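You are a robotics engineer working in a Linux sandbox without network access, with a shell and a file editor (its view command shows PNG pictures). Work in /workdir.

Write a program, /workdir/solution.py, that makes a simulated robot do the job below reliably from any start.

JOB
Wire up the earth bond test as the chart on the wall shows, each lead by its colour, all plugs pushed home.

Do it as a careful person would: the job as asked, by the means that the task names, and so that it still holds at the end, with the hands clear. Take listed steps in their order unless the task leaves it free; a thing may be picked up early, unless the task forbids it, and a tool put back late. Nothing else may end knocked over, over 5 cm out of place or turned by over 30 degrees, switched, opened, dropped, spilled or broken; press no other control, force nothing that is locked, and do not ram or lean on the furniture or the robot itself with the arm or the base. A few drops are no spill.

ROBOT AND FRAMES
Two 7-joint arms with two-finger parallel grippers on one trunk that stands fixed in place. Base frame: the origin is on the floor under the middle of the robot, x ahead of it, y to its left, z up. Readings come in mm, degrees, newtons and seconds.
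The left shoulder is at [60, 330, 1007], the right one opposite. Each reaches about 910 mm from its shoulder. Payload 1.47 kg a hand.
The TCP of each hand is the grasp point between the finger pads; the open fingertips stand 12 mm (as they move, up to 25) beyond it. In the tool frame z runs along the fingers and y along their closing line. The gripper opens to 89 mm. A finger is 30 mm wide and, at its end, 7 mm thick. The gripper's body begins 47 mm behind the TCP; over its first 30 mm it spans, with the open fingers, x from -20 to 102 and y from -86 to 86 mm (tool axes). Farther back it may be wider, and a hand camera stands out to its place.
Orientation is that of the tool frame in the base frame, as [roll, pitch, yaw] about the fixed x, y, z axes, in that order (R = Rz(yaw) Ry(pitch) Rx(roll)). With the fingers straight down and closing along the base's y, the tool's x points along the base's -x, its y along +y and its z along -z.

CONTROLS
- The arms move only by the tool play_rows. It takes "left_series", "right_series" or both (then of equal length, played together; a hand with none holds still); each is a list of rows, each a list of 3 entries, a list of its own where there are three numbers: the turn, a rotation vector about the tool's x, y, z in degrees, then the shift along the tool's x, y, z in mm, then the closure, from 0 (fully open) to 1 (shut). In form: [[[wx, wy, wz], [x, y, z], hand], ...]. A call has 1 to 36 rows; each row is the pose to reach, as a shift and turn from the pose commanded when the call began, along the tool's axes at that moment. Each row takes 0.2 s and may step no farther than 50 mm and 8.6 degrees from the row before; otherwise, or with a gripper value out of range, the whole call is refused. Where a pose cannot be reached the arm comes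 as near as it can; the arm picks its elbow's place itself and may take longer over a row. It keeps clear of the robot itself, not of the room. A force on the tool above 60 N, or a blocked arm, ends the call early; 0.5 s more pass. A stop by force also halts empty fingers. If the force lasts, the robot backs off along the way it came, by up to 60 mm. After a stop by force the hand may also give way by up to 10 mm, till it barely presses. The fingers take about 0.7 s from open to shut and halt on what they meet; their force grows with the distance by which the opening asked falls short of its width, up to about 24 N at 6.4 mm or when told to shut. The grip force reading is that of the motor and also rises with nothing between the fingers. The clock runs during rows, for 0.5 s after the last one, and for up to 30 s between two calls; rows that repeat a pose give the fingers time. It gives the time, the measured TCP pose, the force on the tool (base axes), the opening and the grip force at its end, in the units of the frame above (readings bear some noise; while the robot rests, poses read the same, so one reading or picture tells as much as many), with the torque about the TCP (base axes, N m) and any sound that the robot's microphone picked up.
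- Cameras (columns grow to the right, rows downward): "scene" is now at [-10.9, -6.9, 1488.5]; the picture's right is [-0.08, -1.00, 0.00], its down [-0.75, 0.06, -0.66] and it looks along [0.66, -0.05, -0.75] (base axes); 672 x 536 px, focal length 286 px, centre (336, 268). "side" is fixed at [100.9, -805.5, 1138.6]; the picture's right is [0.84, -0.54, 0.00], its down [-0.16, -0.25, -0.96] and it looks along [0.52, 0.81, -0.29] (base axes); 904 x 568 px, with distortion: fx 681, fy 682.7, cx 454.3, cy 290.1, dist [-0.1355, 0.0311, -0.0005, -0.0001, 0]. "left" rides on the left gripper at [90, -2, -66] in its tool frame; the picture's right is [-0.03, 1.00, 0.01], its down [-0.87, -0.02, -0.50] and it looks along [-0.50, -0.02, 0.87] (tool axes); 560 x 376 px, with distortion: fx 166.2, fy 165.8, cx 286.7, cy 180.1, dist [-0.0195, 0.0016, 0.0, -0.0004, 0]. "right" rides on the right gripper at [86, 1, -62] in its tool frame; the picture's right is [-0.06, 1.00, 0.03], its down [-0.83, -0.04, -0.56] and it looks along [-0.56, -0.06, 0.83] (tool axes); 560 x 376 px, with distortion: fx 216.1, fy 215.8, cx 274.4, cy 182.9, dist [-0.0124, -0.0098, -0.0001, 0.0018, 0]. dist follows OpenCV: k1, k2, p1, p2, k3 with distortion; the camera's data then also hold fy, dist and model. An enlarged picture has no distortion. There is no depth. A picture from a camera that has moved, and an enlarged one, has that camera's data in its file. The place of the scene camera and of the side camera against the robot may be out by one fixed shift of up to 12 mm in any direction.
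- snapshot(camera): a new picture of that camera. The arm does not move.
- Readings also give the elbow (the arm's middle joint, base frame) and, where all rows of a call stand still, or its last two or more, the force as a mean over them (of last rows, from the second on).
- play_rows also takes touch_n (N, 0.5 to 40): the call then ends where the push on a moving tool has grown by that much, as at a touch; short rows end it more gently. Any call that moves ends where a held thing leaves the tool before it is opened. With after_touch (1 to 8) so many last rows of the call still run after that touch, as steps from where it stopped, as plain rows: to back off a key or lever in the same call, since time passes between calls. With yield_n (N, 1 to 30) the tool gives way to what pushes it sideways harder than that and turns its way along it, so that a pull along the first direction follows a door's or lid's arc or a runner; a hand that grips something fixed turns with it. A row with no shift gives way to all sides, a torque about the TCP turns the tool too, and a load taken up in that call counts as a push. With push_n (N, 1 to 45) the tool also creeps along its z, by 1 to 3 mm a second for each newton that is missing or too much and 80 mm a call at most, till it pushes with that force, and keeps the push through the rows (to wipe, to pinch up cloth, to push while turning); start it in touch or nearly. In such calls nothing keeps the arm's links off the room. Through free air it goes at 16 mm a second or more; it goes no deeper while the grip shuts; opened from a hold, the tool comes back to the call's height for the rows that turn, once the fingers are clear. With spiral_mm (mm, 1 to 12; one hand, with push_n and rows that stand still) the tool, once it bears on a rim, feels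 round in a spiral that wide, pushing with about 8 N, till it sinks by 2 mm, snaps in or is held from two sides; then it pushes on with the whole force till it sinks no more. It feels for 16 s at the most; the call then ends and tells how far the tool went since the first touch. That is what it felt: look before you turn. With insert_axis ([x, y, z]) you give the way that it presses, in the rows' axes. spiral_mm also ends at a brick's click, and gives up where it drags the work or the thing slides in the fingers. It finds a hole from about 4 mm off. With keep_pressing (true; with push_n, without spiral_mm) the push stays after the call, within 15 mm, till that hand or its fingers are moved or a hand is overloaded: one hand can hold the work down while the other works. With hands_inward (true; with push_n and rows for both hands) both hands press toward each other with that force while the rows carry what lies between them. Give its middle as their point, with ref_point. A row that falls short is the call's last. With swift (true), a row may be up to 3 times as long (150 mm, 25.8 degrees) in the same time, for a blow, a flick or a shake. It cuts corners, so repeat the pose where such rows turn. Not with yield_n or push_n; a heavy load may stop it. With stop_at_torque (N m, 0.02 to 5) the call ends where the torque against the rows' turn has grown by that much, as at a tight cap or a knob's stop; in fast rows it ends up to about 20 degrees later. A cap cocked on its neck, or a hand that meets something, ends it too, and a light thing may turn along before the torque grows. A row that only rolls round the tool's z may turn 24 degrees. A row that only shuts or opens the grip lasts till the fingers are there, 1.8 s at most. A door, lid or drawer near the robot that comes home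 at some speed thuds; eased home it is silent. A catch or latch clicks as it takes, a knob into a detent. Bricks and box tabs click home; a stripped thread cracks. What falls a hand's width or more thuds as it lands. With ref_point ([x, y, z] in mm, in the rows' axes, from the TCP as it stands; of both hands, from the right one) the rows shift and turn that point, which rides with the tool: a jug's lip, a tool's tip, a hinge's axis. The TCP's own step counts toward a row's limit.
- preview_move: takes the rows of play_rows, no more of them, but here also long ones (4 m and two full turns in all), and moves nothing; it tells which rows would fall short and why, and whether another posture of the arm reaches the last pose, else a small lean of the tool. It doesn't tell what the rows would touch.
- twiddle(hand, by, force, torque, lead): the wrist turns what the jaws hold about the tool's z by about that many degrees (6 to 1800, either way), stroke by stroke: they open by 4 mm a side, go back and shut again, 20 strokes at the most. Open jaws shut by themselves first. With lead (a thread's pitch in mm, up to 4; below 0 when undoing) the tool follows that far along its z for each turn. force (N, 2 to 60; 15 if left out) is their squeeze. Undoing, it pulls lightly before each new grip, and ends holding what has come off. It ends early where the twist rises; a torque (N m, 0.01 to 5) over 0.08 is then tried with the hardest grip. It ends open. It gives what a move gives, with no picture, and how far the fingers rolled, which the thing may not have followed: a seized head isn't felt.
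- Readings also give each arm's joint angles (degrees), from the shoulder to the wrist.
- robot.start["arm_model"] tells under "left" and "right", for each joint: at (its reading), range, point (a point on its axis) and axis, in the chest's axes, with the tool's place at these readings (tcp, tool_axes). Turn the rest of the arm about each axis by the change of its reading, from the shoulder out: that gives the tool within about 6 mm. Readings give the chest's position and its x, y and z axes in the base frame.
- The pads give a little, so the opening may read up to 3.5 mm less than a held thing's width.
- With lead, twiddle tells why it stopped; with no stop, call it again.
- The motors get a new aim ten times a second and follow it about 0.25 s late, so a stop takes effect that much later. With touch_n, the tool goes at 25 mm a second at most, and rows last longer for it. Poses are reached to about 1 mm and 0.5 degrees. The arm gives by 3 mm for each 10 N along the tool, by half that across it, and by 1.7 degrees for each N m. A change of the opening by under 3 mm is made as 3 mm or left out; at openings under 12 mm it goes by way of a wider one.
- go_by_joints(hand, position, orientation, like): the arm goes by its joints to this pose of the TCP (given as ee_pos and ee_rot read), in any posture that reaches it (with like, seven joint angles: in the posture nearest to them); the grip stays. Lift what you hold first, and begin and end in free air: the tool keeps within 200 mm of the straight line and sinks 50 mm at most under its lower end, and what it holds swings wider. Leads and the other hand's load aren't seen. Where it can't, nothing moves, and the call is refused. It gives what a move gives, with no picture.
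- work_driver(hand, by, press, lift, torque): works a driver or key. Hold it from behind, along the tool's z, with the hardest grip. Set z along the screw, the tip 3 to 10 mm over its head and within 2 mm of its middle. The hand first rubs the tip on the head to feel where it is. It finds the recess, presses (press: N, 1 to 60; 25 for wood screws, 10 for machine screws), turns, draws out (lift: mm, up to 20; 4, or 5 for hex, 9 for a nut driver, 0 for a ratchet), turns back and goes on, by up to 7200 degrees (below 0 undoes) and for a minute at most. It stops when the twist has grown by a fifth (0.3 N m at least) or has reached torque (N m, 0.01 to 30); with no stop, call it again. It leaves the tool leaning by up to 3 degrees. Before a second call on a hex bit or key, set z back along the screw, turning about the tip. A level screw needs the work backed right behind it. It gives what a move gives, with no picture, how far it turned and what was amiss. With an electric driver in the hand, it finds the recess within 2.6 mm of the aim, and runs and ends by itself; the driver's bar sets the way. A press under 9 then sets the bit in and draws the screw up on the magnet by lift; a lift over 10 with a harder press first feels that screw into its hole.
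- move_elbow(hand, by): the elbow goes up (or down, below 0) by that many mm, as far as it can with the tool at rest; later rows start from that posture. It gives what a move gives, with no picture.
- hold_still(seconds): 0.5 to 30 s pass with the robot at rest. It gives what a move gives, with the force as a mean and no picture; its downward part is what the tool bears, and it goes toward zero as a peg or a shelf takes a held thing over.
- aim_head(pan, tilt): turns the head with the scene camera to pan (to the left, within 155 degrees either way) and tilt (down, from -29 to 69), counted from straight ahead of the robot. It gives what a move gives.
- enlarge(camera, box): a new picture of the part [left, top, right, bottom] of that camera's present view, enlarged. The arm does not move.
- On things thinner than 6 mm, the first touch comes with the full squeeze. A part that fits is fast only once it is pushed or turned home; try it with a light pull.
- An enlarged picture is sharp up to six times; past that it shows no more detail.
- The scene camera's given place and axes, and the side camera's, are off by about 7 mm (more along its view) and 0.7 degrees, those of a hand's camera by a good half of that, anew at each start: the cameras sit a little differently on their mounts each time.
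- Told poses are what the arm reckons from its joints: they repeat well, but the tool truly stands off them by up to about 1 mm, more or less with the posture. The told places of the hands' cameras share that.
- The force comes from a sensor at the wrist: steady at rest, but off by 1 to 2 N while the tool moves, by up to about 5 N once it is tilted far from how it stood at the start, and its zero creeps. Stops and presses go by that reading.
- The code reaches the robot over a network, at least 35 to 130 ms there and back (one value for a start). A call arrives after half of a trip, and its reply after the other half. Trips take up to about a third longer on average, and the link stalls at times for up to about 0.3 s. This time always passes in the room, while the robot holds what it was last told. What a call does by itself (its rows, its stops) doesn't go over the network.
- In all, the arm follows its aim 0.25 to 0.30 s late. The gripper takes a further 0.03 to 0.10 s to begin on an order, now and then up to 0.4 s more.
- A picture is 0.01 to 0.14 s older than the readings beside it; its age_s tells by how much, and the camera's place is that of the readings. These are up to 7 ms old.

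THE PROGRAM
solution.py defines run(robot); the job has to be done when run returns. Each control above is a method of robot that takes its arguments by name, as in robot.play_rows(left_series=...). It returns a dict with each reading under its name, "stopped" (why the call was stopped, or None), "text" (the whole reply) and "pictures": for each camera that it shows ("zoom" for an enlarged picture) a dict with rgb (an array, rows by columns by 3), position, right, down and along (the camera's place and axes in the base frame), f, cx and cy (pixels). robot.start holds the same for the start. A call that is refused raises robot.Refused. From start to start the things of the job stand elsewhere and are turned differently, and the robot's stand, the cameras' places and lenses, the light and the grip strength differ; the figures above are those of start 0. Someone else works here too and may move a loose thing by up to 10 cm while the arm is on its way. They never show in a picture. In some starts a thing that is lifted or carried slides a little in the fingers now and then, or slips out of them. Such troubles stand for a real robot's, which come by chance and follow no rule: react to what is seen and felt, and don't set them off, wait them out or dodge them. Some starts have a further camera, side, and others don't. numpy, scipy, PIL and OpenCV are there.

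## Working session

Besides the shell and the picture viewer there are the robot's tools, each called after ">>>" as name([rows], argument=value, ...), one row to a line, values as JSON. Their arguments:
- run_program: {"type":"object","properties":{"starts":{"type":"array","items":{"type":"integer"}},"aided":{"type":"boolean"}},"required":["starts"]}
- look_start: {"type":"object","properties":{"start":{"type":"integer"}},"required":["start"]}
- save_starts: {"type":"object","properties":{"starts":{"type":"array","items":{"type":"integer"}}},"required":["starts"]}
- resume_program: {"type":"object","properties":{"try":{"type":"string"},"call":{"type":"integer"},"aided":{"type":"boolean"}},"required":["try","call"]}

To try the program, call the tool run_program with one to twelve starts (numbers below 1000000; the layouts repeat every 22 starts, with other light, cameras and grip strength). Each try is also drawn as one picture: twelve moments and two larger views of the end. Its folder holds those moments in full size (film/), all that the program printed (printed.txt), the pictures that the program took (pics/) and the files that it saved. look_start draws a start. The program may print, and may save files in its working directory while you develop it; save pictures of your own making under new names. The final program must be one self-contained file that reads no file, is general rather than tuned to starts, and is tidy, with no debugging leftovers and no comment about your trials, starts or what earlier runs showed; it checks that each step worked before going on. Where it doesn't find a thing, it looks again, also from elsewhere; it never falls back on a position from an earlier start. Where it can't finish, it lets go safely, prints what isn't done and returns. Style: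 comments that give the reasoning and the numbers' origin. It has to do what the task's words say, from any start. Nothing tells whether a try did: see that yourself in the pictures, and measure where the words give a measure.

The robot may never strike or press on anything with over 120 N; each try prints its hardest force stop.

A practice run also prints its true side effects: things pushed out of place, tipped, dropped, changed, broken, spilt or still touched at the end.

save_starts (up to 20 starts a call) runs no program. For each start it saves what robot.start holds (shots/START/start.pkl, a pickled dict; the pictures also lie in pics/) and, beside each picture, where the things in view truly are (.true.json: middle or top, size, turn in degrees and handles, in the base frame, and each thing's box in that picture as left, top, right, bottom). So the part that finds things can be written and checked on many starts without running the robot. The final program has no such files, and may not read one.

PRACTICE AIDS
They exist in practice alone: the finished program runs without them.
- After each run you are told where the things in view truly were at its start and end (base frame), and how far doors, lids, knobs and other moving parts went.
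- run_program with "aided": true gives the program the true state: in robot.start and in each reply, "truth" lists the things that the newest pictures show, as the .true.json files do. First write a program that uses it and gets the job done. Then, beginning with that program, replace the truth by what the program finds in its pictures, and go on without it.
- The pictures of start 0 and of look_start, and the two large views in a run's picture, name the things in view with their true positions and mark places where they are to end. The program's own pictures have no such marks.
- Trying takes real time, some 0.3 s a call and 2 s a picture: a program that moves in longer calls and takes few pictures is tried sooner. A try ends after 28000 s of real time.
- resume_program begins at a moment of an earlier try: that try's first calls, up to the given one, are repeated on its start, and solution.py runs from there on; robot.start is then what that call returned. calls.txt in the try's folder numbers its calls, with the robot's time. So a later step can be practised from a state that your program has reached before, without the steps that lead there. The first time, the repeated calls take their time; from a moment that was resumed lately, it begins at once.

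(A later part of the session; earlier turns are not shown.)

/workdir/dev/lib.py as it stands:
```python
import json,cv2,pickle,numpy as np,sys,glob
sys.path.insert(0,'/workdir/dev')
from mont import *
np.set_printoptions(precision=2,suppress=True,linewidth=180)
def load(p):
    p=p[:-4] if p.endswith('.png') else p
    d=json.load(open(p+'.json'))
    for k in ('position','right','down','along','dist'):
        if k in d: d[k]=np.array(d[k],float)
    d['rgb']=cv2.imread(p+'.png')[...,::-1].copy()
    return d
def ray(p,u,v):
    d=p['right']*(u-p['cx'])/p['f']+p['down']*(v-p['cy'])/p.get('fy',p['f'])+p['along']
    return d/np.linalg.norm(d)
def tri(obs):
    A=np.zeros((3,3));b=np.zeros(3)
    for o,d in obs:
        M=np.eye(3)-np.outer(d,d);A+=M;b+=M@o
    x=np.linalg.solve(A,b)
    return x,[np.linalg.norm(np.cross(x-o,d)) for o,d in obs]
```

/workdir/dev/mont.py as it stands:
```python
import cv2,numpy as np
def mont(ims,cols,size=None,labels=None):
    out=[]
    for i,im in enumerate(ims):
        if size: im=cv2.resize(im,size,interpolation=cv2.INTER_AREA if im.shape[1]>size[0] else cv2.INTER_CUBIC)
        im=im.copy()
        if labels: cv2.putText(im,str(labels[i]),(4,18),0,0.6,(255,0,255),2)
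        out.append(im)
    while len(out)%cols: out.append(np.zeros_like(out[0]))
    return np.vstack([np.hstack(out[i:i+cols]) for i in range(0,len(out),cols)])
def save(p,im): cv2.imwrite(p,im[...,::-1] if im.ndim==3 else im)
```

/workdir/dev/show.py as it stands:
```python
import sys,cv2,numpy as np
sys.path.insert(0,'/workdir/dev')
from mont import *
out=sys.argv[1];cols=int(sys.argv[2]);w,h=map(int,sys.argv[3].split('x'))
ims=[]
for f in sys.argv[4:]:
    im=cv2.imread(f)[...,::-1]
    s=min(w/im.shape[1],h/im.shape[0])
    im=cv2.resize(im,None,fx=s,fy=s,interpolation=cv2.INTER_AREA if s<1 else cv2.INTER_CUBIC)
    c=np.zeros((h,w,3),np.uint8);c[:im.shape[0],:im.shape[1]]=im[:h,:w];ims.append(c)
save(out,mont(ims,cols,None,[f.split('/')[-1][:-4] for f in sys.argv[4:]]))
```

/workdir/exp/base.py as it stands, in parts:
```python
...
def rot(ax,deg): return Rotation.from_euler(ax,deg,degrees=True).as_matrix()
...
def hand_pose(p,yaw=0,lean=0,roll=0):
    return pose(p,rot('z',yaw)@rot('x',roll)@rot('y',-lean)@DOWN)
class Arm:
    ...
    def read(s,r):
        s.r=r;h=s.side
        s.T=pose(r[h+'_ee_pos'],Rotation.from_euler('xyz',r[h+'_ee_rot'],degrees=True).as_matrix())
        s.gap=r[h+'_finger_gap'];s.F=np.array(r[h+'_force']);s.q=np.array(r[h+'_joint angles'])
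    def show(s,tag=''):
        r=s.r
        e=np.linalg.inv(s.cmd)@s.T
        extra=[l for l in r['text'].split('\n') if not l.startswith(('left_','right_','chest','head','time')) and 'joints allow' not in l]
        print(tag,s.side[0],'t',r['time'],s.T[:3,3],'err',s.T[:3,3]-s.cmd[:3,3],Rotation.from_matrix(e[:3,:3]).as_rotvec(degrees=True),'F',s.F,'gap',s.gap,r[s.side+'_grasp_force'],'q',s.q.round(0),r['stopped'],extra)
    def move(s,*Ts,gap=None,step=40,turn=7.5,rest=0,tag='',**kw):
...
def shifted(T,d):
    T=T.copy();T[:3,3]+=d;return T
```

View /workdir/view/a.png

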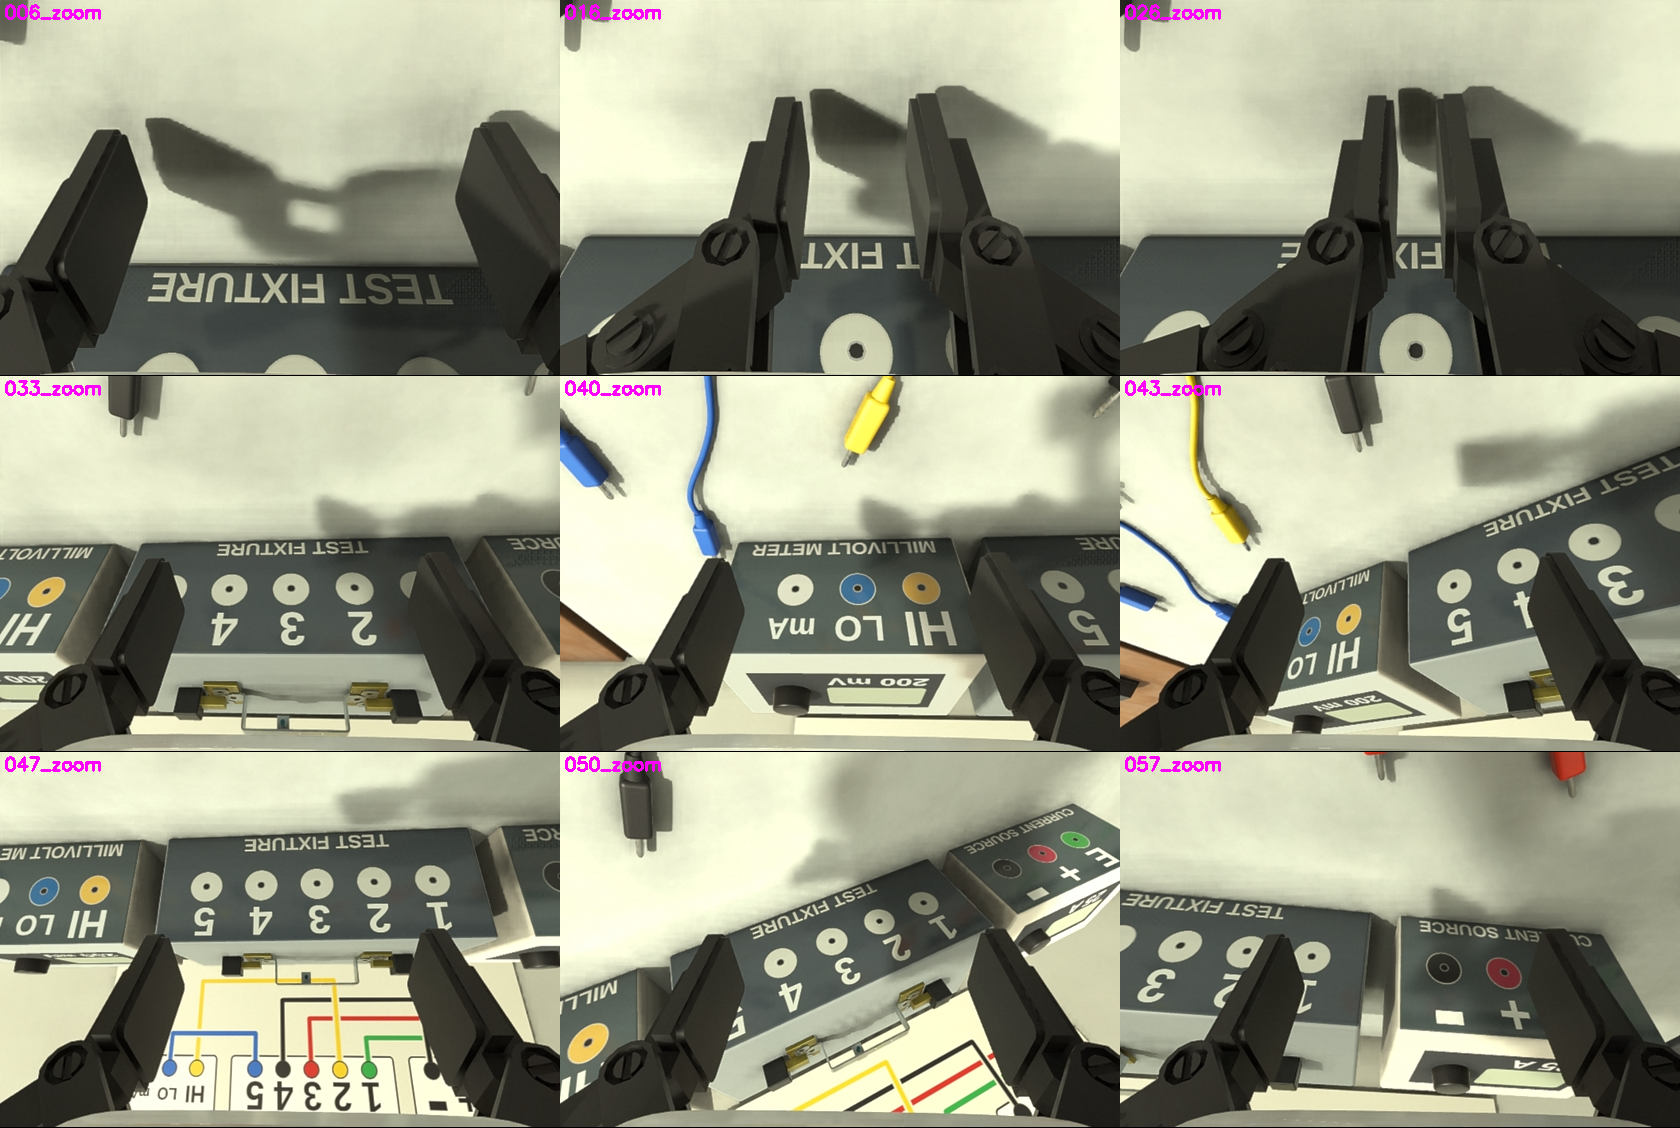

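```bash
cd /workdir; cat > exp/vis.py <<'E'
import cv2
class View:
    def __init__(s,p,fix=None):
        s.p=p;s.rgb=p['rgb'];s.f=p['f'];s.c=np.array([p['cx']-.5,p['cy']-.5])
        s.R0=np.column_stack([p['right'],p['down'],p['along']]);s.o0=np.array(p['position'],float)
        s.set(np.zeros(6) if fix is None else fix)
    def set(s,fix):
        s.o=s.o0+s.R0@fix[:3];s.R=s.R0@Rotation.from_rotvec(fix[3:6],degrees=True).as_matrix()
        s.k=1+(fix[6] if len(fix)>6 else 0);return s
    def project(s,P):
        c=(np.asarray(P)-s.o)@s.R
        return c[...,:2]/c[...,2:]*s.f*s.k+s.c
    def ray(s,uv):
        uv=(np.asarray(uv,float)-s.c)/s.f/s.k
        d=np.concatenate([uv,np.ones(uv.shape[:-1]+(1,))],-1)@s.R.T
        return d/np.linalg.norm(d,axis=-1,keepdims=True)
    def sample(s,P):
        uv=s.project(P).astype(np.float32)
        return cv2.remap(s.rgb.astype(np.float32),uv[...,0],uv[...,1],cv2.INTER_LINEAR,borderMode=cv2.BORDER_REPLICATE)
UP=np.array([0,0,1.])
def ring(v,c,side,reach=12,R=11):
    a=np.linspace(0,2*np.pi,48,endpoint=False);dirs=np.outer(np.cos(a),side)+np.outer(np.sin(a),UP)
    g=np.arange(-reach-15,reach+15.01,.4)
    im=np.log(v.sample(c+g[None,:,None]*side+g[:,None,None]*UP).mean(2)+15)
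    k=np.arange(-13.2,13.21,.4);r=np.hypot(*np.meshgrid(k,k));K=(-(r-R)*np.exp(-(r-R)**2/.8)/np.maximum(r,1)).astype(np.float32);K-=K.mean()
    sc=cv2.matchTemplate(im.astype(np.float32),K,cv2.TM_CCORR);j,i=np.unravel_index(sc.argmax(),sc.shape)
    c=c+g[i+len(k)//2]*side+g[j+len(k)//2]*UP
    rr=np.arange(R-2,R+2.01,.1)
    pr=np.log(v.sample(c+dirs[:,None]*rr[None,:,None]).mean(2)+15)
    from scipy.ndimage import gaussian_filter1d
    d=-gaussian_filter1d(pr,2.5,axis=1,order=1)*10
    e=rr[d.argmax(1)];ok=d.max(1)>.1
    A=np.column_stack([np.ones(48),np.cos(a),np.sin(a),np.cos(2*a),np.sin(2*a)])
    for t in (1,.5,.35,.35):
        if ok.sum()<20: return None
        x=np.linalg.lstsq(A[ok],e[ok],rcond=None)[0];ok=(abs(A@x-e)<t)&(d.max(1)>.1)
    if ok.sum()<40: return None
    return v.project(c+x[1]*side+x[2]*UP),x[0],ok.sum()
E
python3 - <<'E'
import sys;sys.path.insert(0,'dev')
from lib import *
exec(open('exp/base.py').read());exec(open('exp/vis.py').read())
from scipy.optimize import least_squares
V=[View(load(f)) for f in sorted(glob.glob('runs/004_start0/pics/*zoom.png'))]
off=np.array([245,205,165,80,40,0,-40,-80,-165,-205,-245.])
S=np.array([691,-82,783.])+np.outer(off,[0.012,1,0])
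obs=[]
for n,v in enumerate(V):
    for i,c in enumerate(S):
        uv=v.project(c)
        if 20<uv[0]<540 and 20<uv[1]<356:
            r=ring(v,c,np.array([0.012,1,0]))
            if r: obs.append((n,i,r[0]));print(n,i,round(r[1],2),r[2],end=' | ')
for kf in (0.0001,0.02):
  def res(x):
    for v in V: v.set(x[:7])
    P=x[7:].reshape(11,3)
    r=[(V[n].project(P[i])-uv)*np.linalg.norm(P[i]-V[n].o)/V[n].f/0.3 for n,i,uv in obs]
    return np.concatenate(r+[x[:3]/3,x[3:6]/.3,x[6:7]/kf,(P-S).ravel()/20])
  o=least_squares(res,np.r_[np.zeros(7),S.ravel()]);P=o.x[7:].reshape(11,3)
  print();print(o.x[:6],o.x[6]);print(P.T,np.linalg.norm(np.diff(P,axis=0),axis=1))
  r=o.fun[:2*len(obs)].reshape(-1,2)*.3
  for n in range(len(V)): print(n,r[[k for k,ob in enumerate(obs) if ob[0]==n]].ravel())
E
```

```text
5 4 11.26 48 | 5 5 11.25 48 | 5 6 11.31 48 | 5 8 11.28 48 | 6 5 11.18 48 | 6 7 11.19 47 | 6 8 11.24 48 | 6 10 11.17 48 | 7 7 11.14 48 | 7 8 11.17 48 | 7 9 11.24 48 | 7 10 11.16 48 | 8 5 11.16 48 | 8 6 11.21 47 | 8 7 11.18 48 | 8 8 11.3 47 | 8 9 11.55 42 | 9 3 11.26 48 | 9 4 11.26 48 | 9 5 11.2 48 | 9 6 11.25 48 | 9 7 11.18 48 | 9 8 11.19 48 | 9 9 11.26 48 | 10 0 11.76 40 | 10 1 11.69 46 | 10 3 11.34 47 | 10 4 11.35 48 | 10 5 11.36 48 | 10 6 11.34 48 | 11 7 11.23 44 | 11 8 11.28 48 | 11 9 11.4 47 | 11 10 11.21 47 | 12 1 11.55 48 | 12 5 11.29 48 | 
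[-0.37  2.5  -7.7   0.31 -0.2  -0.44] -1.722011827791905e-06
[[ 695.01  694.36  692.98  694.66  693.27  693.35  692.59  693.2   692.75  692.68  692.64]
 [ 163.41  122.87   83.     -1.46  -42.01  -81.89 -121.69 -161.85 -246.88 -286.81 -327.01]
 [ 785.83  785.98  783.    785.53  786.07  785.89  786.2   785.76  785.78  785.63  785.6 ]] [40.54 40.01 84.52 40.57 39.88 39.81 40.16 85.03 39.93 40.2 ]
0 []
1 []
2 []
3 []
4 []
5 [ 0.09  0.    0.13 -0.02  0.09 -0.02  0.21 -0.05]
6 [-0.01 -0.1   0.01 -0.09 -0.   -0.04  0.12 -0.04]
7 [-0.03  0.02  0.08  0.07  0.06  0.02 -0.01  0.08]
8 [ 0.06  0.06 -0.04  0.05 -0.01  0.14 -0.12  0.21  0.01  0.21]
9 [-0.02 -0.01 -0.1   0.05 -0.1   0.01 -0.05  0.06 -0.02 -0.04 -0.1  -0.07  0.01 -0.14]
10 [-0.   -0.   -0.07 -0.2   0.02 -0.   -0.02 -0.06 -0.07 -0.06 -0.   -0.07]
11 [ 0.08  0.01 -0.06 -0.07  0.   -0.1  -0.12 -0.06]
12 [-0.03  0.23 -0.04  0.1 ]

[-0.58  2.47 -6.12  0.35 -0.17 -0.44] -0.008353908025495377
[[ 694.58  693.28  692.98  694.73  693.08  693.25  692.44  693.1   692.64  692.52  692.38]
 [ 163.79  122.29   83.     -1.3   -42.06  -81.95 -121.76 -161.9  -246.97 -286.91 -327.04]
 [ 786.05  786.55  783.    785.37  786.04  785.79  786.12  785.68  785.72  785.6   785.65]] [41.52 39.45 84.35 40.8  39.9  39.81 40.15 85.06 39.95 40.13]
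0 []
1 []
2 []
3 []
4 []
5 [ 0.15 -0.01  0.15 -0.04  0.09 -0.04  0.18 -0.04]
6 [-0.08 -0.14  0.01 -0.1  -0.01 -0.04  0.06 -0.04]
7 [-0.02  0.01  0.07  0.07  0.03  0.03 -0.    0.09]
8 [ 0.2   0.08 -0.03  0.07 -0.03  0.17 -0.15  0.18 -0.03  0.15]
9 [ 0.03  0.02 -0.11  0.09 -0.13  0.02 -0.05  0.07  0.03 -0.01 -0.02 -0.02  0.05 -0.07]
10 [-0.   -0.   -0.07 -0.2  -0.04  0.   -0.07 -0.07 -0.1  -0.08 -0.02 -0.08]
11 [ 0.08 -0.03 -0.06 -0.11  0.01 -0.13 -0.05 -0.07]
12 [-0.03  0.23 -0.08  0.08]
```

```bash
cd /workdir; cat >> exp/base.py <<'E'
def grip_pose(sh,yaw,lean=8,back=20.5):
    a=np.radians(lean)
    return hand_pose(np.array(sh)+rot('z',yaw)@[-back-25.2*np.sin(a),0,-5.3+25.2*np.cos(a)+15*np.sin(a)],yaw,lean)
def zoom(robot,cam,P,half):
    p=robot.start['pictures'][cam];d=np.array(P)-p['position'];z=d@p['along']
    u=p['cx']+p['f']*d@p['right']/z;v=p['cy']+p['f']*d@p['down']/z;h=half*p['f']/z
    return robot.enlarge(camera=cam,box=[int(u-h),int(v-h*.63),int(u+h),int(v+h*.63)])
def plugs(r,c): return [(t['centre'],t['yaw'],t['tilt']) for t in r['truth'] if t['name']==c+' plug']
E
sed -i "s/r\['stopped'\],extra)/[x[:260] for x in extra])/" exp/base.py
cat exp/base.py - > solution.py <<'E'
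def run(robot):
    R=Arm(robot,'right');L=Arm(robot,'left')
    L.move(hand_pose([380,480,1080],30),tag='park')
    for k,(S,err) in enumerate([([692.7,-246.9,785.7],[0,0,0]),([693.3,-42,785.8],[0,2,1.5])]):
        r=robot.snapshot(camera='side');print(plugs(r,'yellow'))
        c,yaw,_=plugs(r,'yellow')[k];yaw+=90
        G=grip_pose(c+rot('z',yaw)@[13,0,0],yaw)
        R.move(shifted(R.cmd,[0,0,60]),shifted(G,[0,0,80]),gap=30,tag='above')
        robot.enlarge(camera='right',box=[140,100,420,288])
        R.move(shifted(G,[0,0,20]),tag='above')
        R.move(G,step=4,touch_n=4,tag='down')
        R.move(gap=0,tag='shut')
        zoom(robot,'side',c,60)
        R.move(shifted(G,[0,0,50]),step=15,tag='lift')
        r=robot.enlarge(camera='right',box=[190,170,370,290]);print(plugs(r,'yellow'))
        H=grip_pose(np.add(S,err),0)
        R.move(shifted(H,[-50,0,10]),shifted(H,[-20,0,0]),step=20,rest=2,tag='front')
        r=robot.enlarge(camera='right',box=[190,170,370,290]);print(plugs(r,'yellow'))
        zoom(robot,'side',S,70)
        R.move(shifted(H,[-8,0,0]),step=1,touch_n=3,tag='touch')
        r=zoom(robot,'side',S,70);print(plugs(r,'yellow'))
        R.move(rest=5,push_n=25,spiral_mm=4,insert_axis=(R.cmd[:3,:3].T@[1,0,0]).tolist(),tag='spiral')
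        r=robot.enlarge(camera='right',box=[190,170,370,290]);print(plugs(r,'yellow'))
        zoom(robot,'side',S,70)
        R.move(shifted(R.cmd,[-4,0,0]),step=.5,touch_n=3,tag='pull')
        R.move(gap=22,tag='open')
        R.move(shifted(R.cmd,[-5,0,40]),step=15,tag='up')
        r=robot.enlarge(camera='right',box=[190,150,370,270]);print(plugs(r,'yellow'))
        zoom(robot,'side',S,70)
    robot.snapshot(camera='side')
E
```

```text
(no output)
```

>>> run_program(starts=[0], aided=true)

```text
start 0: the program ran to its end; ended at 45 s after 46 calls; force stops 0; side effects: none; picture: runs/005_start0/film.png
truly, at the start (base frame, mm): green lead middle [530.0, 266.0, 745.0]; green plug middle [632.0, 310.0, 749.0], turned -88.0 degrees; green plug middle [634.0, 247.0, 749.0], turned -73.0 degrees; red lead middle [477.0, 22.0, 747.0]; red plug middle [566.0, 113.0, 749.0], turned -55.0 degrees; red plug middle [564.0, 25.0, 749.0], turned -76.0 degrees; black lead middle [462.0, -78.0, 746.0]; black plug middle [522.0, -85.0, 749.0], turned -133.0 degrees; black plug middle [576.0, -158.0, 749.0], turned -114.0 degrees; yellow lead middle [469.0, -253.0, 745.0]; yellow plug middle [600.0, -282.0, 749.0], turned -116.0 degrees; yellow plug middle [522.0, -324.0, 749.0], turned -104.0 degrees; blue lead middle [547.0, -410.0, 745.0]; blue plug middle [683.0, -395.0, 749.0], turned -96.0 degrees; blue plug middle [615.0, -445.0, 749.0], turned -86.0 degrees
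truly, at the end (base frame, mm): green lead middle [530.0, 266.0, 745.0]; green plug middle [632.0, 310.0, 749.0], turned -88.0 degrees; green plug middle [634.0, 247.0, 749.0], turned -73.0 degrees; red lead middle [477.0, 22.0, 747.0]; red plug middle [566.0, 113.0, 749.0], turned -55.0 degrees; red plug middle [564.0, 25.0, 749.0], turned -76.0 degrees; black lead middle [462.0, -77.0, 746.0]; black plug middle [522.0, -85.0, 749.0], turned -133.0 degrees; black plug middle [576.0, -157.0, 749.0], turned -117.0 degrees; yellow lead middle [589.0, -139.0, 780.0]; yellow plug middle [677.0, -247.0, 786.0], turned -90.0 degrees; yellow plug middle [676.0, -42.0, 787.0], turned -90.0 degrees; blue lead middle [547.0, -410.0, 745.0]; blue plug middle [683.0, -395.0, 749.0], turned -96.0 degrees; blue plug middle [615.0, -445.0, 749.0], turned -86.0 degrees; card cover middle [506.0, 696.0, 757.0], turned -122.0 degrees
 30.0 0.1 q [  12.    5.   -9.  134.   -8.   36. -131.] []
above r t 26.8 [ 520.2 -322.   790.4] err [-0.37 -0.08 -0.34] [ 0.06  0.2  -0.3 ] F [ 0.2 -0.1  0. ] gap 30.0 0.0 q [  11.   13.   -9.  136.   -8.   26. -131.] []
down r t 28.4 [ 520.4 -322.4  770.7] err [-0.17 -0.48 -0.04] [ 0.06  0.2  -0.3 ] F [ 0.   0.1 -0.1] gap 30.0 0.1 q [  11.   16.   -8.  136.   -8.   22. -130.] []
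shut r t 29.6 [ 520.4 -322.3  770.7] err [-0.17 -0.38 -0.04] [ 0.1  0.1 -0. ] F [0.  0.  0.3] gap 12.0 23.8 q [  11.   16.   -8.  136.   -8.   22. -130.] []
lift r t 31.0 [ 520.1 -321.9  820.7] err [-0.47  0.02 -0.04] [ 0.1  0.2 -0. ] F [0.3 0.  0. ] gap 12.0 23.9 q [  10.    9.   -8.  135.   -8.   31. -131.] []
[([677.0, -247.0, 786.0], -90.0, 89), ([529.0, -329.0, 799.0], -130.0, 90)]
front r t 35.5 [649.1 -40.7 808.6] err [-0.19 -0.7  -0.44] [0.21 0.1  0.1 ] F [ 0.   0.  -0.3] gap 12.0 23.3 q [  24.   41.    4.   86.   -9.   46. -147.] []
[([677.0, -247.0, 786.0], -90.0, 89), ([660.0, -41.0, 786.0], -90.0, 89)]
touch r t 38.1 [656.4 -40.6 808.7] err [-4.89 -0.6  -0.34] [0.21 0.1  0.1 ] F [-0.2  0.1  0. ] gap 12.0 23.7 q [  24.   43.    4.   84.   -9.   47. -148.] ["stopped in row 10 (right hand): the force on the tool changed by as much as was asked; the commanded pose now lies on the row's line, as far along as the tool got"]
[([677.0, -247.0, 786.0], -90.0, 89), ([667.0, -41.0, 786.0], -90.0, 89)]
spiral r t 41.2 [666.9 -40.9 810.4] err [10.5 -0.3  1.7] [ 2.1   3.3  -0.07] F [-2.1 -0.2  0. ] gap 12.0 23.9 q [  24.   47.    4.   74.   -9.   56. -148.] ['the right tool went since the first touch: [10.1, -0.6, 1.4]', 'stopped in row 5 (right hand): it sank and bears again, or is held from two sides; the commanded pose is now the measured one']
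[([677.0, -247.0, 786.0], -90.0, 90), ([676.0, -42.0, 787.0], -90.0, 87)]
pull r t 42.8 [666.9 -40.9 810.4] err [4. 0. 0.] [-0. -0.  0.] F [ 0.   0.  -0.3] gap 12.0 23.7 q [  24.   47.    4.   74.   -9.   55. -148.] ["stopped in row 5 (right hand): the force on the tool changed by as much as was asked; the commanded pose now lies on the row's line, as far along as the tool got"]
open r t 43.8 [666.9 -40.9 810.4] err [0. 0. 0.] [-0. -0.  0.] F [-0.2  0.   0. ] gap 22.1 0.1 q [  24.   47.    4.   74.   -9.   55. -148.] []
up r t 45.1 [661.6 -40.6 850. ] err [-0.3  0.3 -0.4] [-0. -0.  0.] F [-0.1  0.2  0.1] gap 22.1 0.1 q [  24.   44.    5.   74.   -9.   59. -148.] []
[([677.0, -247.0, 786.0], -90.0, 90), ([676.0, -42.0, 787.0], -90.0, 87)]
```

```bash
cd /workdir; d=$(ls -d runs/* | tail -1); cat $d/printed.txt | sed 's/ q \[[^]]*\]//' | cut -c1-520; cd $d/pics; python3 /workdir/dev/show.py /workdir/view/a.png 4 480x310 $(ls *.png | grep -v ^000 )
```

```text
park l t 2.6 [ 380.   480.7 1080.6] err [0.  0.7 0.6] [ 0.4  0.1 -0.1] F [-0.2  0.2 -0.1] gap 88.8 0.0 []
[([600.0, -282.0, 749.0], -116.0, 90), ([522.0, -324.0, 749.0], -104.0, 90)]
above r t 5.8 [ 590.3 -277.3  850.2] err [ 0.19 -0.13 -0.54] [ 0.16  0.1  -0.3 ] F [ 0.   0.3 -0.2] gap 30.4 0.0 []
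above r t 6.8 [ 590.3 -276.8  790.3] err [ 0.19  0.37 -0.44] [ 0.16  0.1  -0.3 ] F [0.2 0.4 0. ] gap 30.4 0.1 []
down r t 8.4 [ 590.2 -277.6  770.6] err [ 0.09 -0.43 -0.14] [ 0.07  0.1  -0.2 ] F [-0.1  0.2  0.2] gap 30.4 0.1 []
shut r t 9.4 [ 590.3 -277.6  770.7] err [ 0.19 -0.43 -0.04] [ 0.07 -0.   -0.2 ] F [-0.2  0.1  0.3] gap 12.0 23.9 []
lift r t 10.8 [ 589.8 -277.3  820.9] err [-0.31 -0.13  0.16] [ 0.06 -0.   -0.3 ] F [-0.1  0.4  0. ] gap 12.0 23.7 []
[([599.0, -282.0, 799.0], -116.0, 90), ([522.0, -324.0, 749.0], -104.0, 90)]
front r t 13.1 [ 648.9 -246.8  807.9] err [0.21 0.1  0.46] [-0.11  0.1  -0.1 ] F [0.1 0.1 0.1] gap 12.0 24.3 []
[([659.0, -247.0, 786.0], -90.0, 90), ([527.0, -327.0, 749.0], -120.0, 90)]
touch r t 16.3 [ 659.2 -247.3  807.8] err [-1.49 -0.4   0.36] [-0.11  0.1  -0.1 ] F [ 0.1  0.1 -0.5] gap 12.0 23.3 ["stopped in row 12 (right hand): the force on the tool changed by as much as was asked; the commanded pose now lies on the row's line, as far along as the tool got"]
[([669.0, -247.0, 786.0], -90.0, 90), ([527.0, -328.0, 749.0], -123.0, 90)]
spiral r t 19.4 [ 668.5 -246.8  809. ] err [9.3 0.5 1.2] [0.81 3.   0.08] F [-1.  -0.2  0.3] gap 12.0 23.9 ['the right tool went since the first touch: [8.4, 0.3, 1.2]', 'stopped in row 5 (right hand): it sank and bears again, or is held from two sides; the commanded pose is now the measured one']
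[([677.0, -247.0, 787.0], -90.0, 88), ([529.0, -329.0, 749.0], -130.0, 90)]
pull r t 21.3 [ 668.4 -246.7  808.9] err [ 3.9  0.1 -0.1] [-0.09 -0.2   0.1 ] F [-0.3 -0.1 -0.2] gap 12.0 24.3 ["stopped in row 6 (right hand): the force on the tool changed by as much as was asked; the commanded pose now lies on the row's line, as far along as the tool got"]
open r t 22.2 [ 668.4 -246.7  808.9] err [0. 0. 0.] [-0. -0.  0.] F [-0.2  0.1  0. ] gap 22.1 0.0 []
up r t 23.4 [ 663.6 -246.8  848.1] err [ 0.2 -0.1 -0.8] [-0. -0.  0.] F [0.  0.1 0. ] gap 22.1 0.0 []
[([677.0, -247.0, 786.0], -90.0, 89), ([529.0, -329.0, 749.0], -130.0, 90)]
[([677.0, -247.0, 786.0], -90.0, 89), ([529.0, -329.0, 749.0], -130.0, 90)]
above r t 25.8 [ 520.6 -321.9  851.2] err [0.03 0.02 0.46] [-0.11  0.1  -0.1 ] F [-0.2  0.1  0.3] gap 30.0 0.1 []
above r t 26.8 [ 520.2 -322.   790.4] err [-0.37 -0.08 -0.34] [ 0.06  0.2  -0.3 ] F [ 0.2 -0.1  0. ] gap 30.0 0.0 []
down r t 28.4 [ 520.4 -322.4  770.7] err [-0.17 -0.48 -0.04] [ 0.06  0.2  -0.3 ] F [ 0.   0.1 -0.1] gap 30.0 0.1 []
shut r t 29.6 [ 520.4 -322.3  770.7] err [-0.17 -0.38 -0.04] [ 0.1  0.1 -0. ] F [0.  0.  0.3] gap 12.0 23.8 []
lift r t 31.0 [ 520.1 -321.9  820.7] err [-0.47  0.02 -0.04] [ 0.1  0.2 -0. ] F [0.3 0.  0. ] gap 12.0 23.9 []
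[([677.0, -247.0, 786.0], -90.0, 89), ([529.0, -329.0, 799.0], -130.0, 90)]
front r t 35.5 [649.1 -40.7 808.6] err [-0.19 -0.7  -0.44] [0.21 0.1  0.1 ] F [ 0.   0.  -0.3] gap 12.0 23.3 []
[([677.0, -247.0, 786.0], -90.0, 89), ([660.0, -41.0, 786.0], -90.0, 89)]
touch r t 38.1 [656.4 -40.6 808.7] err [-4.89 -0.6  -0.34] [0.21 0.1  0.1 ] F [-0.2  0.1  0. ] gap 12.0 23.7 ["stopped in row 10 (right hand): the force on the tool changed by as much as was asked; the commanded pose now lies on the row's line, as far along as the tool got"]
[([677.0, -247.0, 786.0], -90.0, 89), ([667.0, -41.0, 786.0], -90.0, 89)]
spiral r t 41.2 [666.9 -40.9 810.4] err [10.5 -0.3  1.7] [ 2.1   3.3  -0.07] F [-2.1 -0.2  0. ] gap 12.0 23.9 ['the right tool went since the first touch: [10.1, -0.6, 1.4]', 'stopped in row 5 (right hand): it sank and bears again, or is held from two sides; the commanded pose is now the measured one']
[([677.0, -247.0, 786.0], -90.0, 90), ([676.0, -42.0, 787.0], -90.0, 87)]
pull r t 42.8 [666.9 -40.9 810.4] err [4. 0. 0.] [-0. -0.  0.] F [ 0.   0.  -0.3] gap 12.0 23.7 ["stopped in row 5 (right hand): the force on the tool changed by as much as was asked; the commanded pose now lies on the row's line, as far along as the tool got"]
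open r t 43.8 [666.9 -40.9 810.4] err [0. 0. 0.] [-0. -0.  0.] F [-0.2  0.   0. ] gap 22.1 0.1 []
up r t 45.1 [661.6 -40.6 850. ] err [-0.3  0.3 -0.4] [-0. -0.  0.] F [-0.1  0.2  0.1] gap 22.1 0.1 []
[([677.0, -247.0, 786.0], -90.0, 90), ([676.0, -42.0, 787.0], -90.0, 87)]
```

View /workdir/view/a.png

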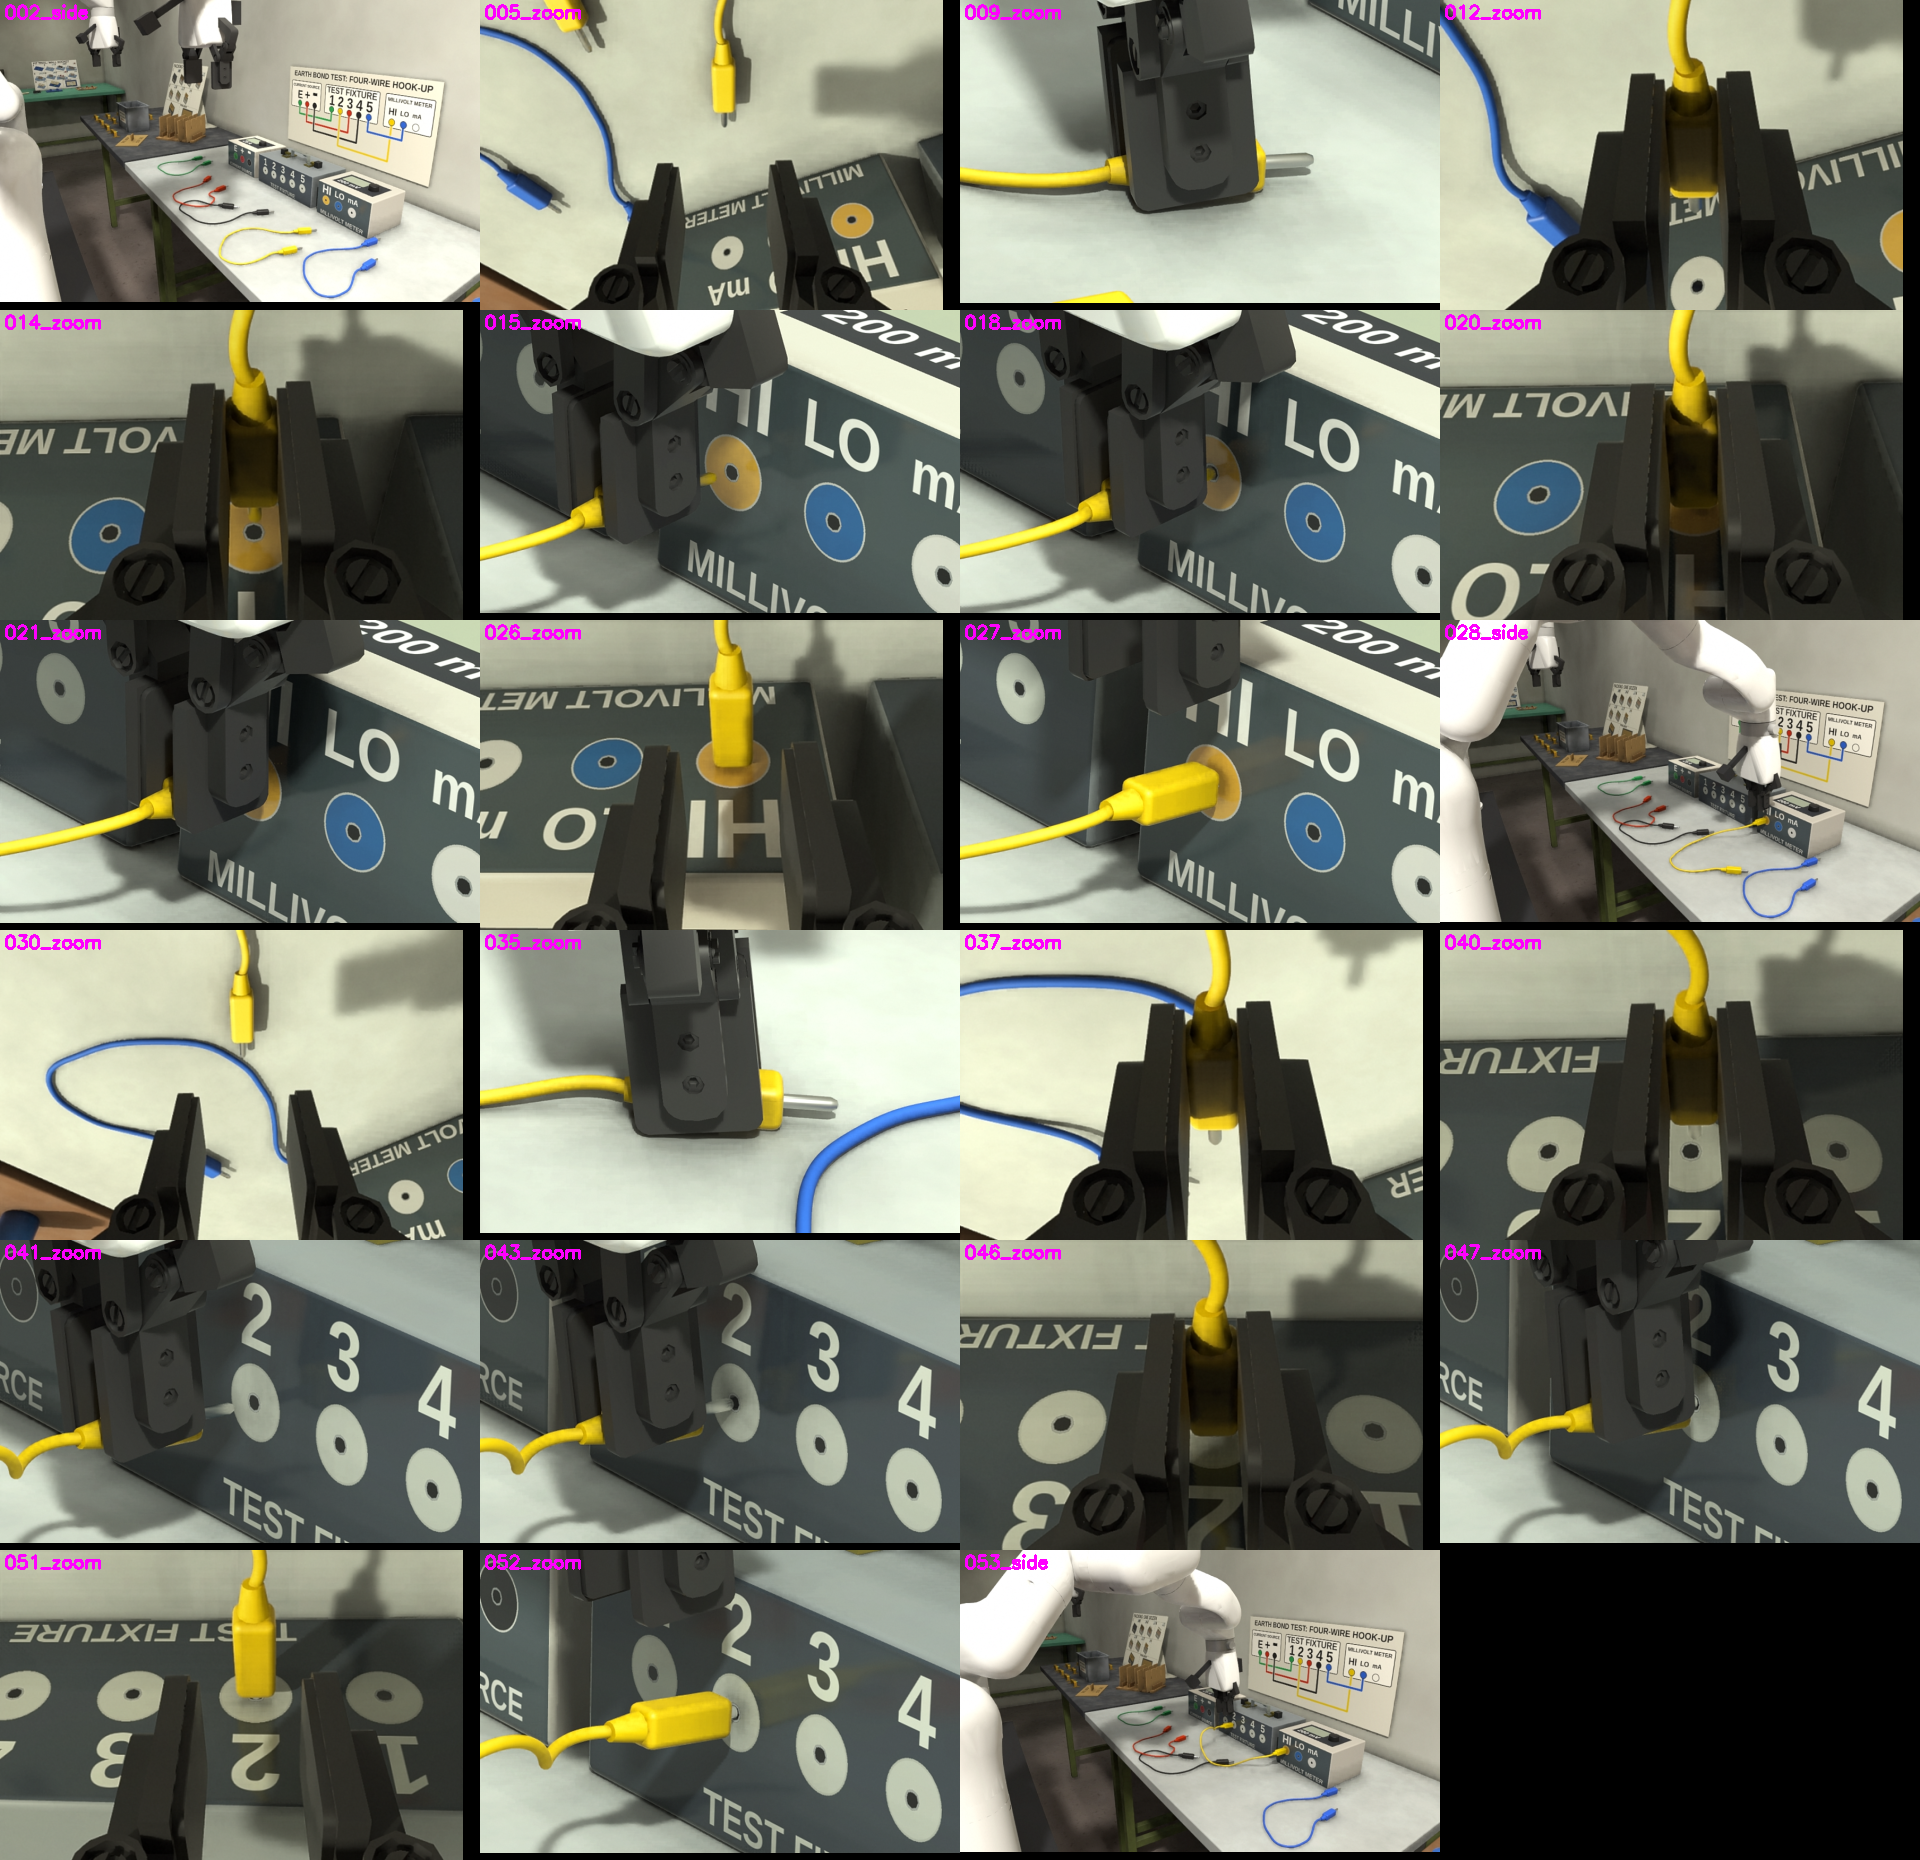

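```bash
cd /workdir; cat exp/base.py - > solution.py <<'E'
def run(robot):
    R=Arm(robot,'right');L=Arm(robot,'left')
    show=Arm.show;Arm.show=lambda s,t='':None
    L.move(hand_pose([380,480,1080],30),tag='park')
    for k,(S,err,lean) in enumerate([([692.7,-246.9,785.7],[0,0,0],8),([693.3,-42,785.8],[0,0,0],15)]):
        r=robot.snapshot(camera='side')
        c,yaw,_=plugs(r,'yellow')[k];yaw+=90
        G=grip_pose(c+rot('z',yaw)@[13,0,0],yaw,lean)
        R.move(shifted(R.cmd,[0,0,60]),shifted(G,[0,0,80]),shifted(G,[0,0,20]),gap=30,tag='above')
        R.move(G,step=4,touch_n=4,tag='down')
        R.move(gap=0,tag='shut')
        R.move(shifted(G,[0,0,50]),step=15,tag='lift')
        H=grip_pose(np.add(S,err),0,lean)
        R.move(shifted(H,[-50,0,10]),shifted(H,[-18,0,0]),step=20,rest=2,tag='front')
        for x in np.arange(-15,12,1.5):
            R.move(shifted(H,[x,0,0]),rest=2)
            e=np.linalg.inv(R.cmd)@R.T
            print(x,R.T[:3,3]-H[:3,3],Rotation.from_matrix(e[:3,:3]).as_rotvec(degrees=True).round(1),R.F,R.r['right_wrist_torque'],plugs(R.r,'yellow')[k],[l for l in R.r['text'].split('\n') if 'sound' in l or 'hear' in l or 'click' in l])
            if R.F[0]<-32: break
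        zoom(robot,'side',np.add(S,[-10,0,25]),110)
        R.move(shifted(H,[R.T[0,3]-H[0,3],0,0]),rest=2);print(R.F)
        R.move(gap=22,tag='open')
        R.move(shifted(R.cmd,[-5,0,40]),step=15,tag='up')
        r=zoom(robot,'side',S,70);print(plugs(r,'yellow'))
E
```

```text
(no output)
```

>>> run_program(starts=[0], aided=true)

```text
start 0: the program ran to its end; ended at 73 s after 59 calls; force stops 0; side effects: none; picture: runs/006_start0/film.png
truly, at the start (base frame, mm): green lead middle [530.0, 266.0, 745.0]; green plug middle [632.0, 310.0, 749.0], turned -88.0 degrees; green plug middle [634.0, 247.0, 749.0], turned -73.0 degrees; red lead middle [477.0, 22.0, 747.0]; red plug middle [566.0, 113.0, 749.0], turned -55.0 degrees; red plug middle [564.0, 25.0, 749.0], turned -76.0 degrees; black lead middle [462.0, -78.0, 746.0]; black plug middle [522.0, -85.0, 749.0], turned -133.0 degrees; black plug middle [576.0, -158.0, 749.0], turned -114.0 degrees; yellow lead middle [469.0, -253.0, 745.0]; yellow plug middle [600.0, -282.0, 749.0], turned -116.0 degrees; yellow plug middle [522.0, -324.0, 749.0], turned -104.0 degrees; blue lead middle [547.0, -410.0, 745.0]; blue plug middle [683.0, -395.0, 749.0], turned -96.0 degrees; blue plug middle [615.0, -445.0, 749.0], turned -86.0 degrees
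truly, at the end (base frame, mm): green lead middle [530.0, 266.0, 745.0]; green plug middle [632.0, 310.0, 749.0], turned -88.0 degrees; green plug middle [634.0, 247.0, 749.0], turned -73.0 degrees; red lead middle [477.0, 22.0, 747.0]; red plug middle [566.0, 113.0, 749.0], turned -55.0 degrees; red plug middle [564.0, 25.0, 749.0], turned -76.0 degrees; black lead middle [462.0, -77.0, 746.0]; black plug middle [522.0, -85.0, 749.0], turned -133.0 degrees; black plug middle [576.0, -157.0, 749.0], turned -117.0 degrees; yellow lead middle [592.0, -140.0, 779.0]; yellow plug middle [680.0, -247.0, 786.0], turned -90.0 degrees; yellow plug middle [681.0, -42.0, 786.0], turned -90.0 degrees; blue lead middle [547.0, -410.0, 745.0]; blue plug middle [683.0, -395.0, 749.0], turned -96.0 degrees; blue plug middle [615.0, -445.0, 749.0], turned -86.0 degrees; card cover middle [506.0, 696.0, 757.0], turned -122.0 degrees
] ([680.0, -247.0, 786.0], -90.0, 90) []
10.5 [ 1.21 -0.1   0.56] [0.  0.9 0.1] [-26.2  -2.   10. ] [-0.09, 0.13, -0.1] ([680.0, -247.0, 786.0], -90.0, 90) []
[-3.   0.2  0.6]
[([680.0, -247.0, 786.0], -90.0, 90), ([528.0, -329.0, 749.0], -129.0, 90)]
-15.0 [-14.28  -0.6    0.98] [ 0.2 -0.  -0.1] [-0.2  0.1  0. ] [-0.03, -0.02, -0.01] ([666.0, -43.0, 786.0], -90.0, 90) []
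-13.5 [-13.18  -0.6    0.78] [ 0.2 -0.  -0.1] [-0.2  0.1  0. ] [-0.04, -0.04, 0.0] ([667.0, -43.0, 786.0], -90.0, 90) []
-12.0 [-11.88   0.1    0.58] [ 0.2 -0.  -0.1] [-0.3  0.3 -0.1] [-0.07, -0.05, -0.01] ([668.0, -42.0, 786.0], -90.0, 90) []
-10.5 [-10.38   0.3    0.68] [ 0.2  0.1 -0.1] [-1.5  0.1  0.3] [-0.05, 0.04, 0.0] ([669.0, -42.0, 786.0], -90.0, 90) []
-9.0 [-9.98  0.3   0.68] [ 0.2  0.1 -0.1] [-3.1 -0.2  0.6] [-0.07, 0.04, -0.02] ([670.0, -42.0, 786.0], -90.0, 90) []
-7.5 [-9.58  0.3   0.78] [ 0.3  0.2 -0.1] [-5.7 -0.9  1.6] [-0.07, 0.03, -0.05] ([671.0, -42.0, 786.0], -90.0, 90) []
-6.0 [-9.08  0.3   0.78] [ 0.3  0.3 -0.1] [-6.8 -1.3  2.4] [-0.06, 0.11, -0.06] ([671.0, -42.0, 786.0], -90.0, 90) []
-4.5 [-6.88 -0.1   0.78] [ 0.3  0.2 -0.1] [-6.2 -1.6  1.8] [-0.03, 0.08, -0.03] ([673.0, -42.0, 786.0], -90.0, 90) []
-3.0 [-5.58  0.1   0.78] [ 0.3  0.3 -0.1] [-7.1 -1.4  1.6] [-0.07, 0.08, -0.06] ([674.0, -42.0, 786.0], -90.0, 90) []
-1.5 [-5.18  0.3   0.78] [ 0.3  0.3 -0.1] [-9.7 -2.2  3.3] [-0.09, 0.07, -0.1] ([675.0, -42.0, 786.0], -90.0, 90) []
0.0 [-4.58  0.1   0.68] [ 0.4  0.4 -0.1] [-12.3  -2.8   4.7] [-0.1, 0.08, -0.12] ([675.0, -42.0, 786.0], -90.0, 90) []
1.5 [-4.08  0.2   0.68] [ 0.4  0.5 -0. ] [-14.4  -3.4   5.6] [-0.12, 0.12, -0.15] ([676.0, -42.0, 786.0], -90.0, 89) []
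3.0 [-3.48  0.5   1.08] [ 0.5  0.6 -0. ] [-16.7  -4.1   6.5] [-0.14, 0.11, -0.17] ([676.0, -42.0, 786.0], -90.0, 89) []
4.5 [-1.88  0.1   1.08] [ 0.5  0.6 -0. ] [-16.3  -4.1   6.7] [-0.13, 0.13, -0.17] ([678.0, -42.0, 786.0], -90.0, 89) []
6.0 [-0.58  0.3   0.98] [ 0.5  0.6 -0. ] [-16.6  -4.2   6.2] [-0.14, 0.12, -0.18] ([679.0, -42.0, 786.0], -90.0, 89) []
7.5 [0.82 0.4  1.08] [ 0.5  0.7 -0. ] [-16.3  -4.3   5.9] [-0.15, 0.15, -0.17] ([680.0, -42.0, 786.0], -90.0, 89) ['heard: snap']
9.0 [1.12 0.4  1.18] [ 0.5  0.7 -0. ] [-19.9  -5.2   7.6] [-0.18, 0.15, -0.18] ([681.0, -42.0, 786.0], -90.0, 89) []
10.5 [1.12 0.4  1.18] [ 0.6  0.7 -0.1] [-23.1  -6.    8.6] [-0.2, 0.08, -0.18] ([681.0, -42.0, 786.0], -90.0, 89) []
[-1.5 -0.6  1.4]
[([680.0, -247.0, 786.0], -90.0, 90), ([681.0, -42.0, 786.0], -90.0, 90)]
```

```bash
cd /workdir; d=$(ls -d runs/* | tail -1); head -8 $d/printed.txt | cut -c1-520; cd $d/pics; python3 /workdir/dev/show.py /workdir/view/a.png 2 600x380 $(ls *zoom.png | grep -v ^000 )
```

```text
-15.0 [-14.59   0.     0.16] [-0.2 -0.1 -0. ] [-0.1  0.2 -0.1] [-0.03, -0.02, -0.02] ([664.0, -247.0, 786.0], -90.0, 90) []
-13.5 [-12.89  -0.1    0.46] [-0.2 -0.1 -0. ] [-0.2  0.1 -0.3] [-0.01, -0.02, 0.0] ([666.0, -247.0, 786.0], -90.0, 90) []
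-12.0 [-11.79  -0.3    0.26] [-0.2 -0.1 -0. ] [ 0.1  0.2 -0.3] [-0.03, 0.01, -0.02] ([667.0, -247.0, 786.0], -90.0, 90) []
-10.5 [-10.79  -0.1    0.36] [-0.2 -0.1 -0. ] [-1.1  0.2 -0.3] [0.0, -0.02, -0.01] ([668.0, -247.0, 786.0], -90.0, 90) []
-9.0 [-9.79 -0.2   0.36] [-0.2 -0.   0. ] [-3.7 -0.1  1. ] [0.0, -0.01, 0.0] ([669.0, -247.0, 786.0], -90.0, 90) []
-7.5 [-8.99 -0.2   0.16] [-0.1  0.1  0. ] [-6.  -0.3  1.7] [0.0, 0.03, 0.0] ([670.0, -247.0, 786.0], -90.0, 90) []
-6.0 [-7.49 -0.2   0.46] [-0.1  0.1  0. ] [-5.7 -0.3  1.7] [0.01, 0.0, -0.01] ([671.0, -247.0, 786.0], -90.0, 90) []
-4.5 [-6.09 -0.3   0.46] [-0.1  0.1  0. ] [-5.7 -0.1  2. ] [-0.04, 0.04, -0.03] ([673.0, -247.0, 786.0], -90.0, 90) []
```

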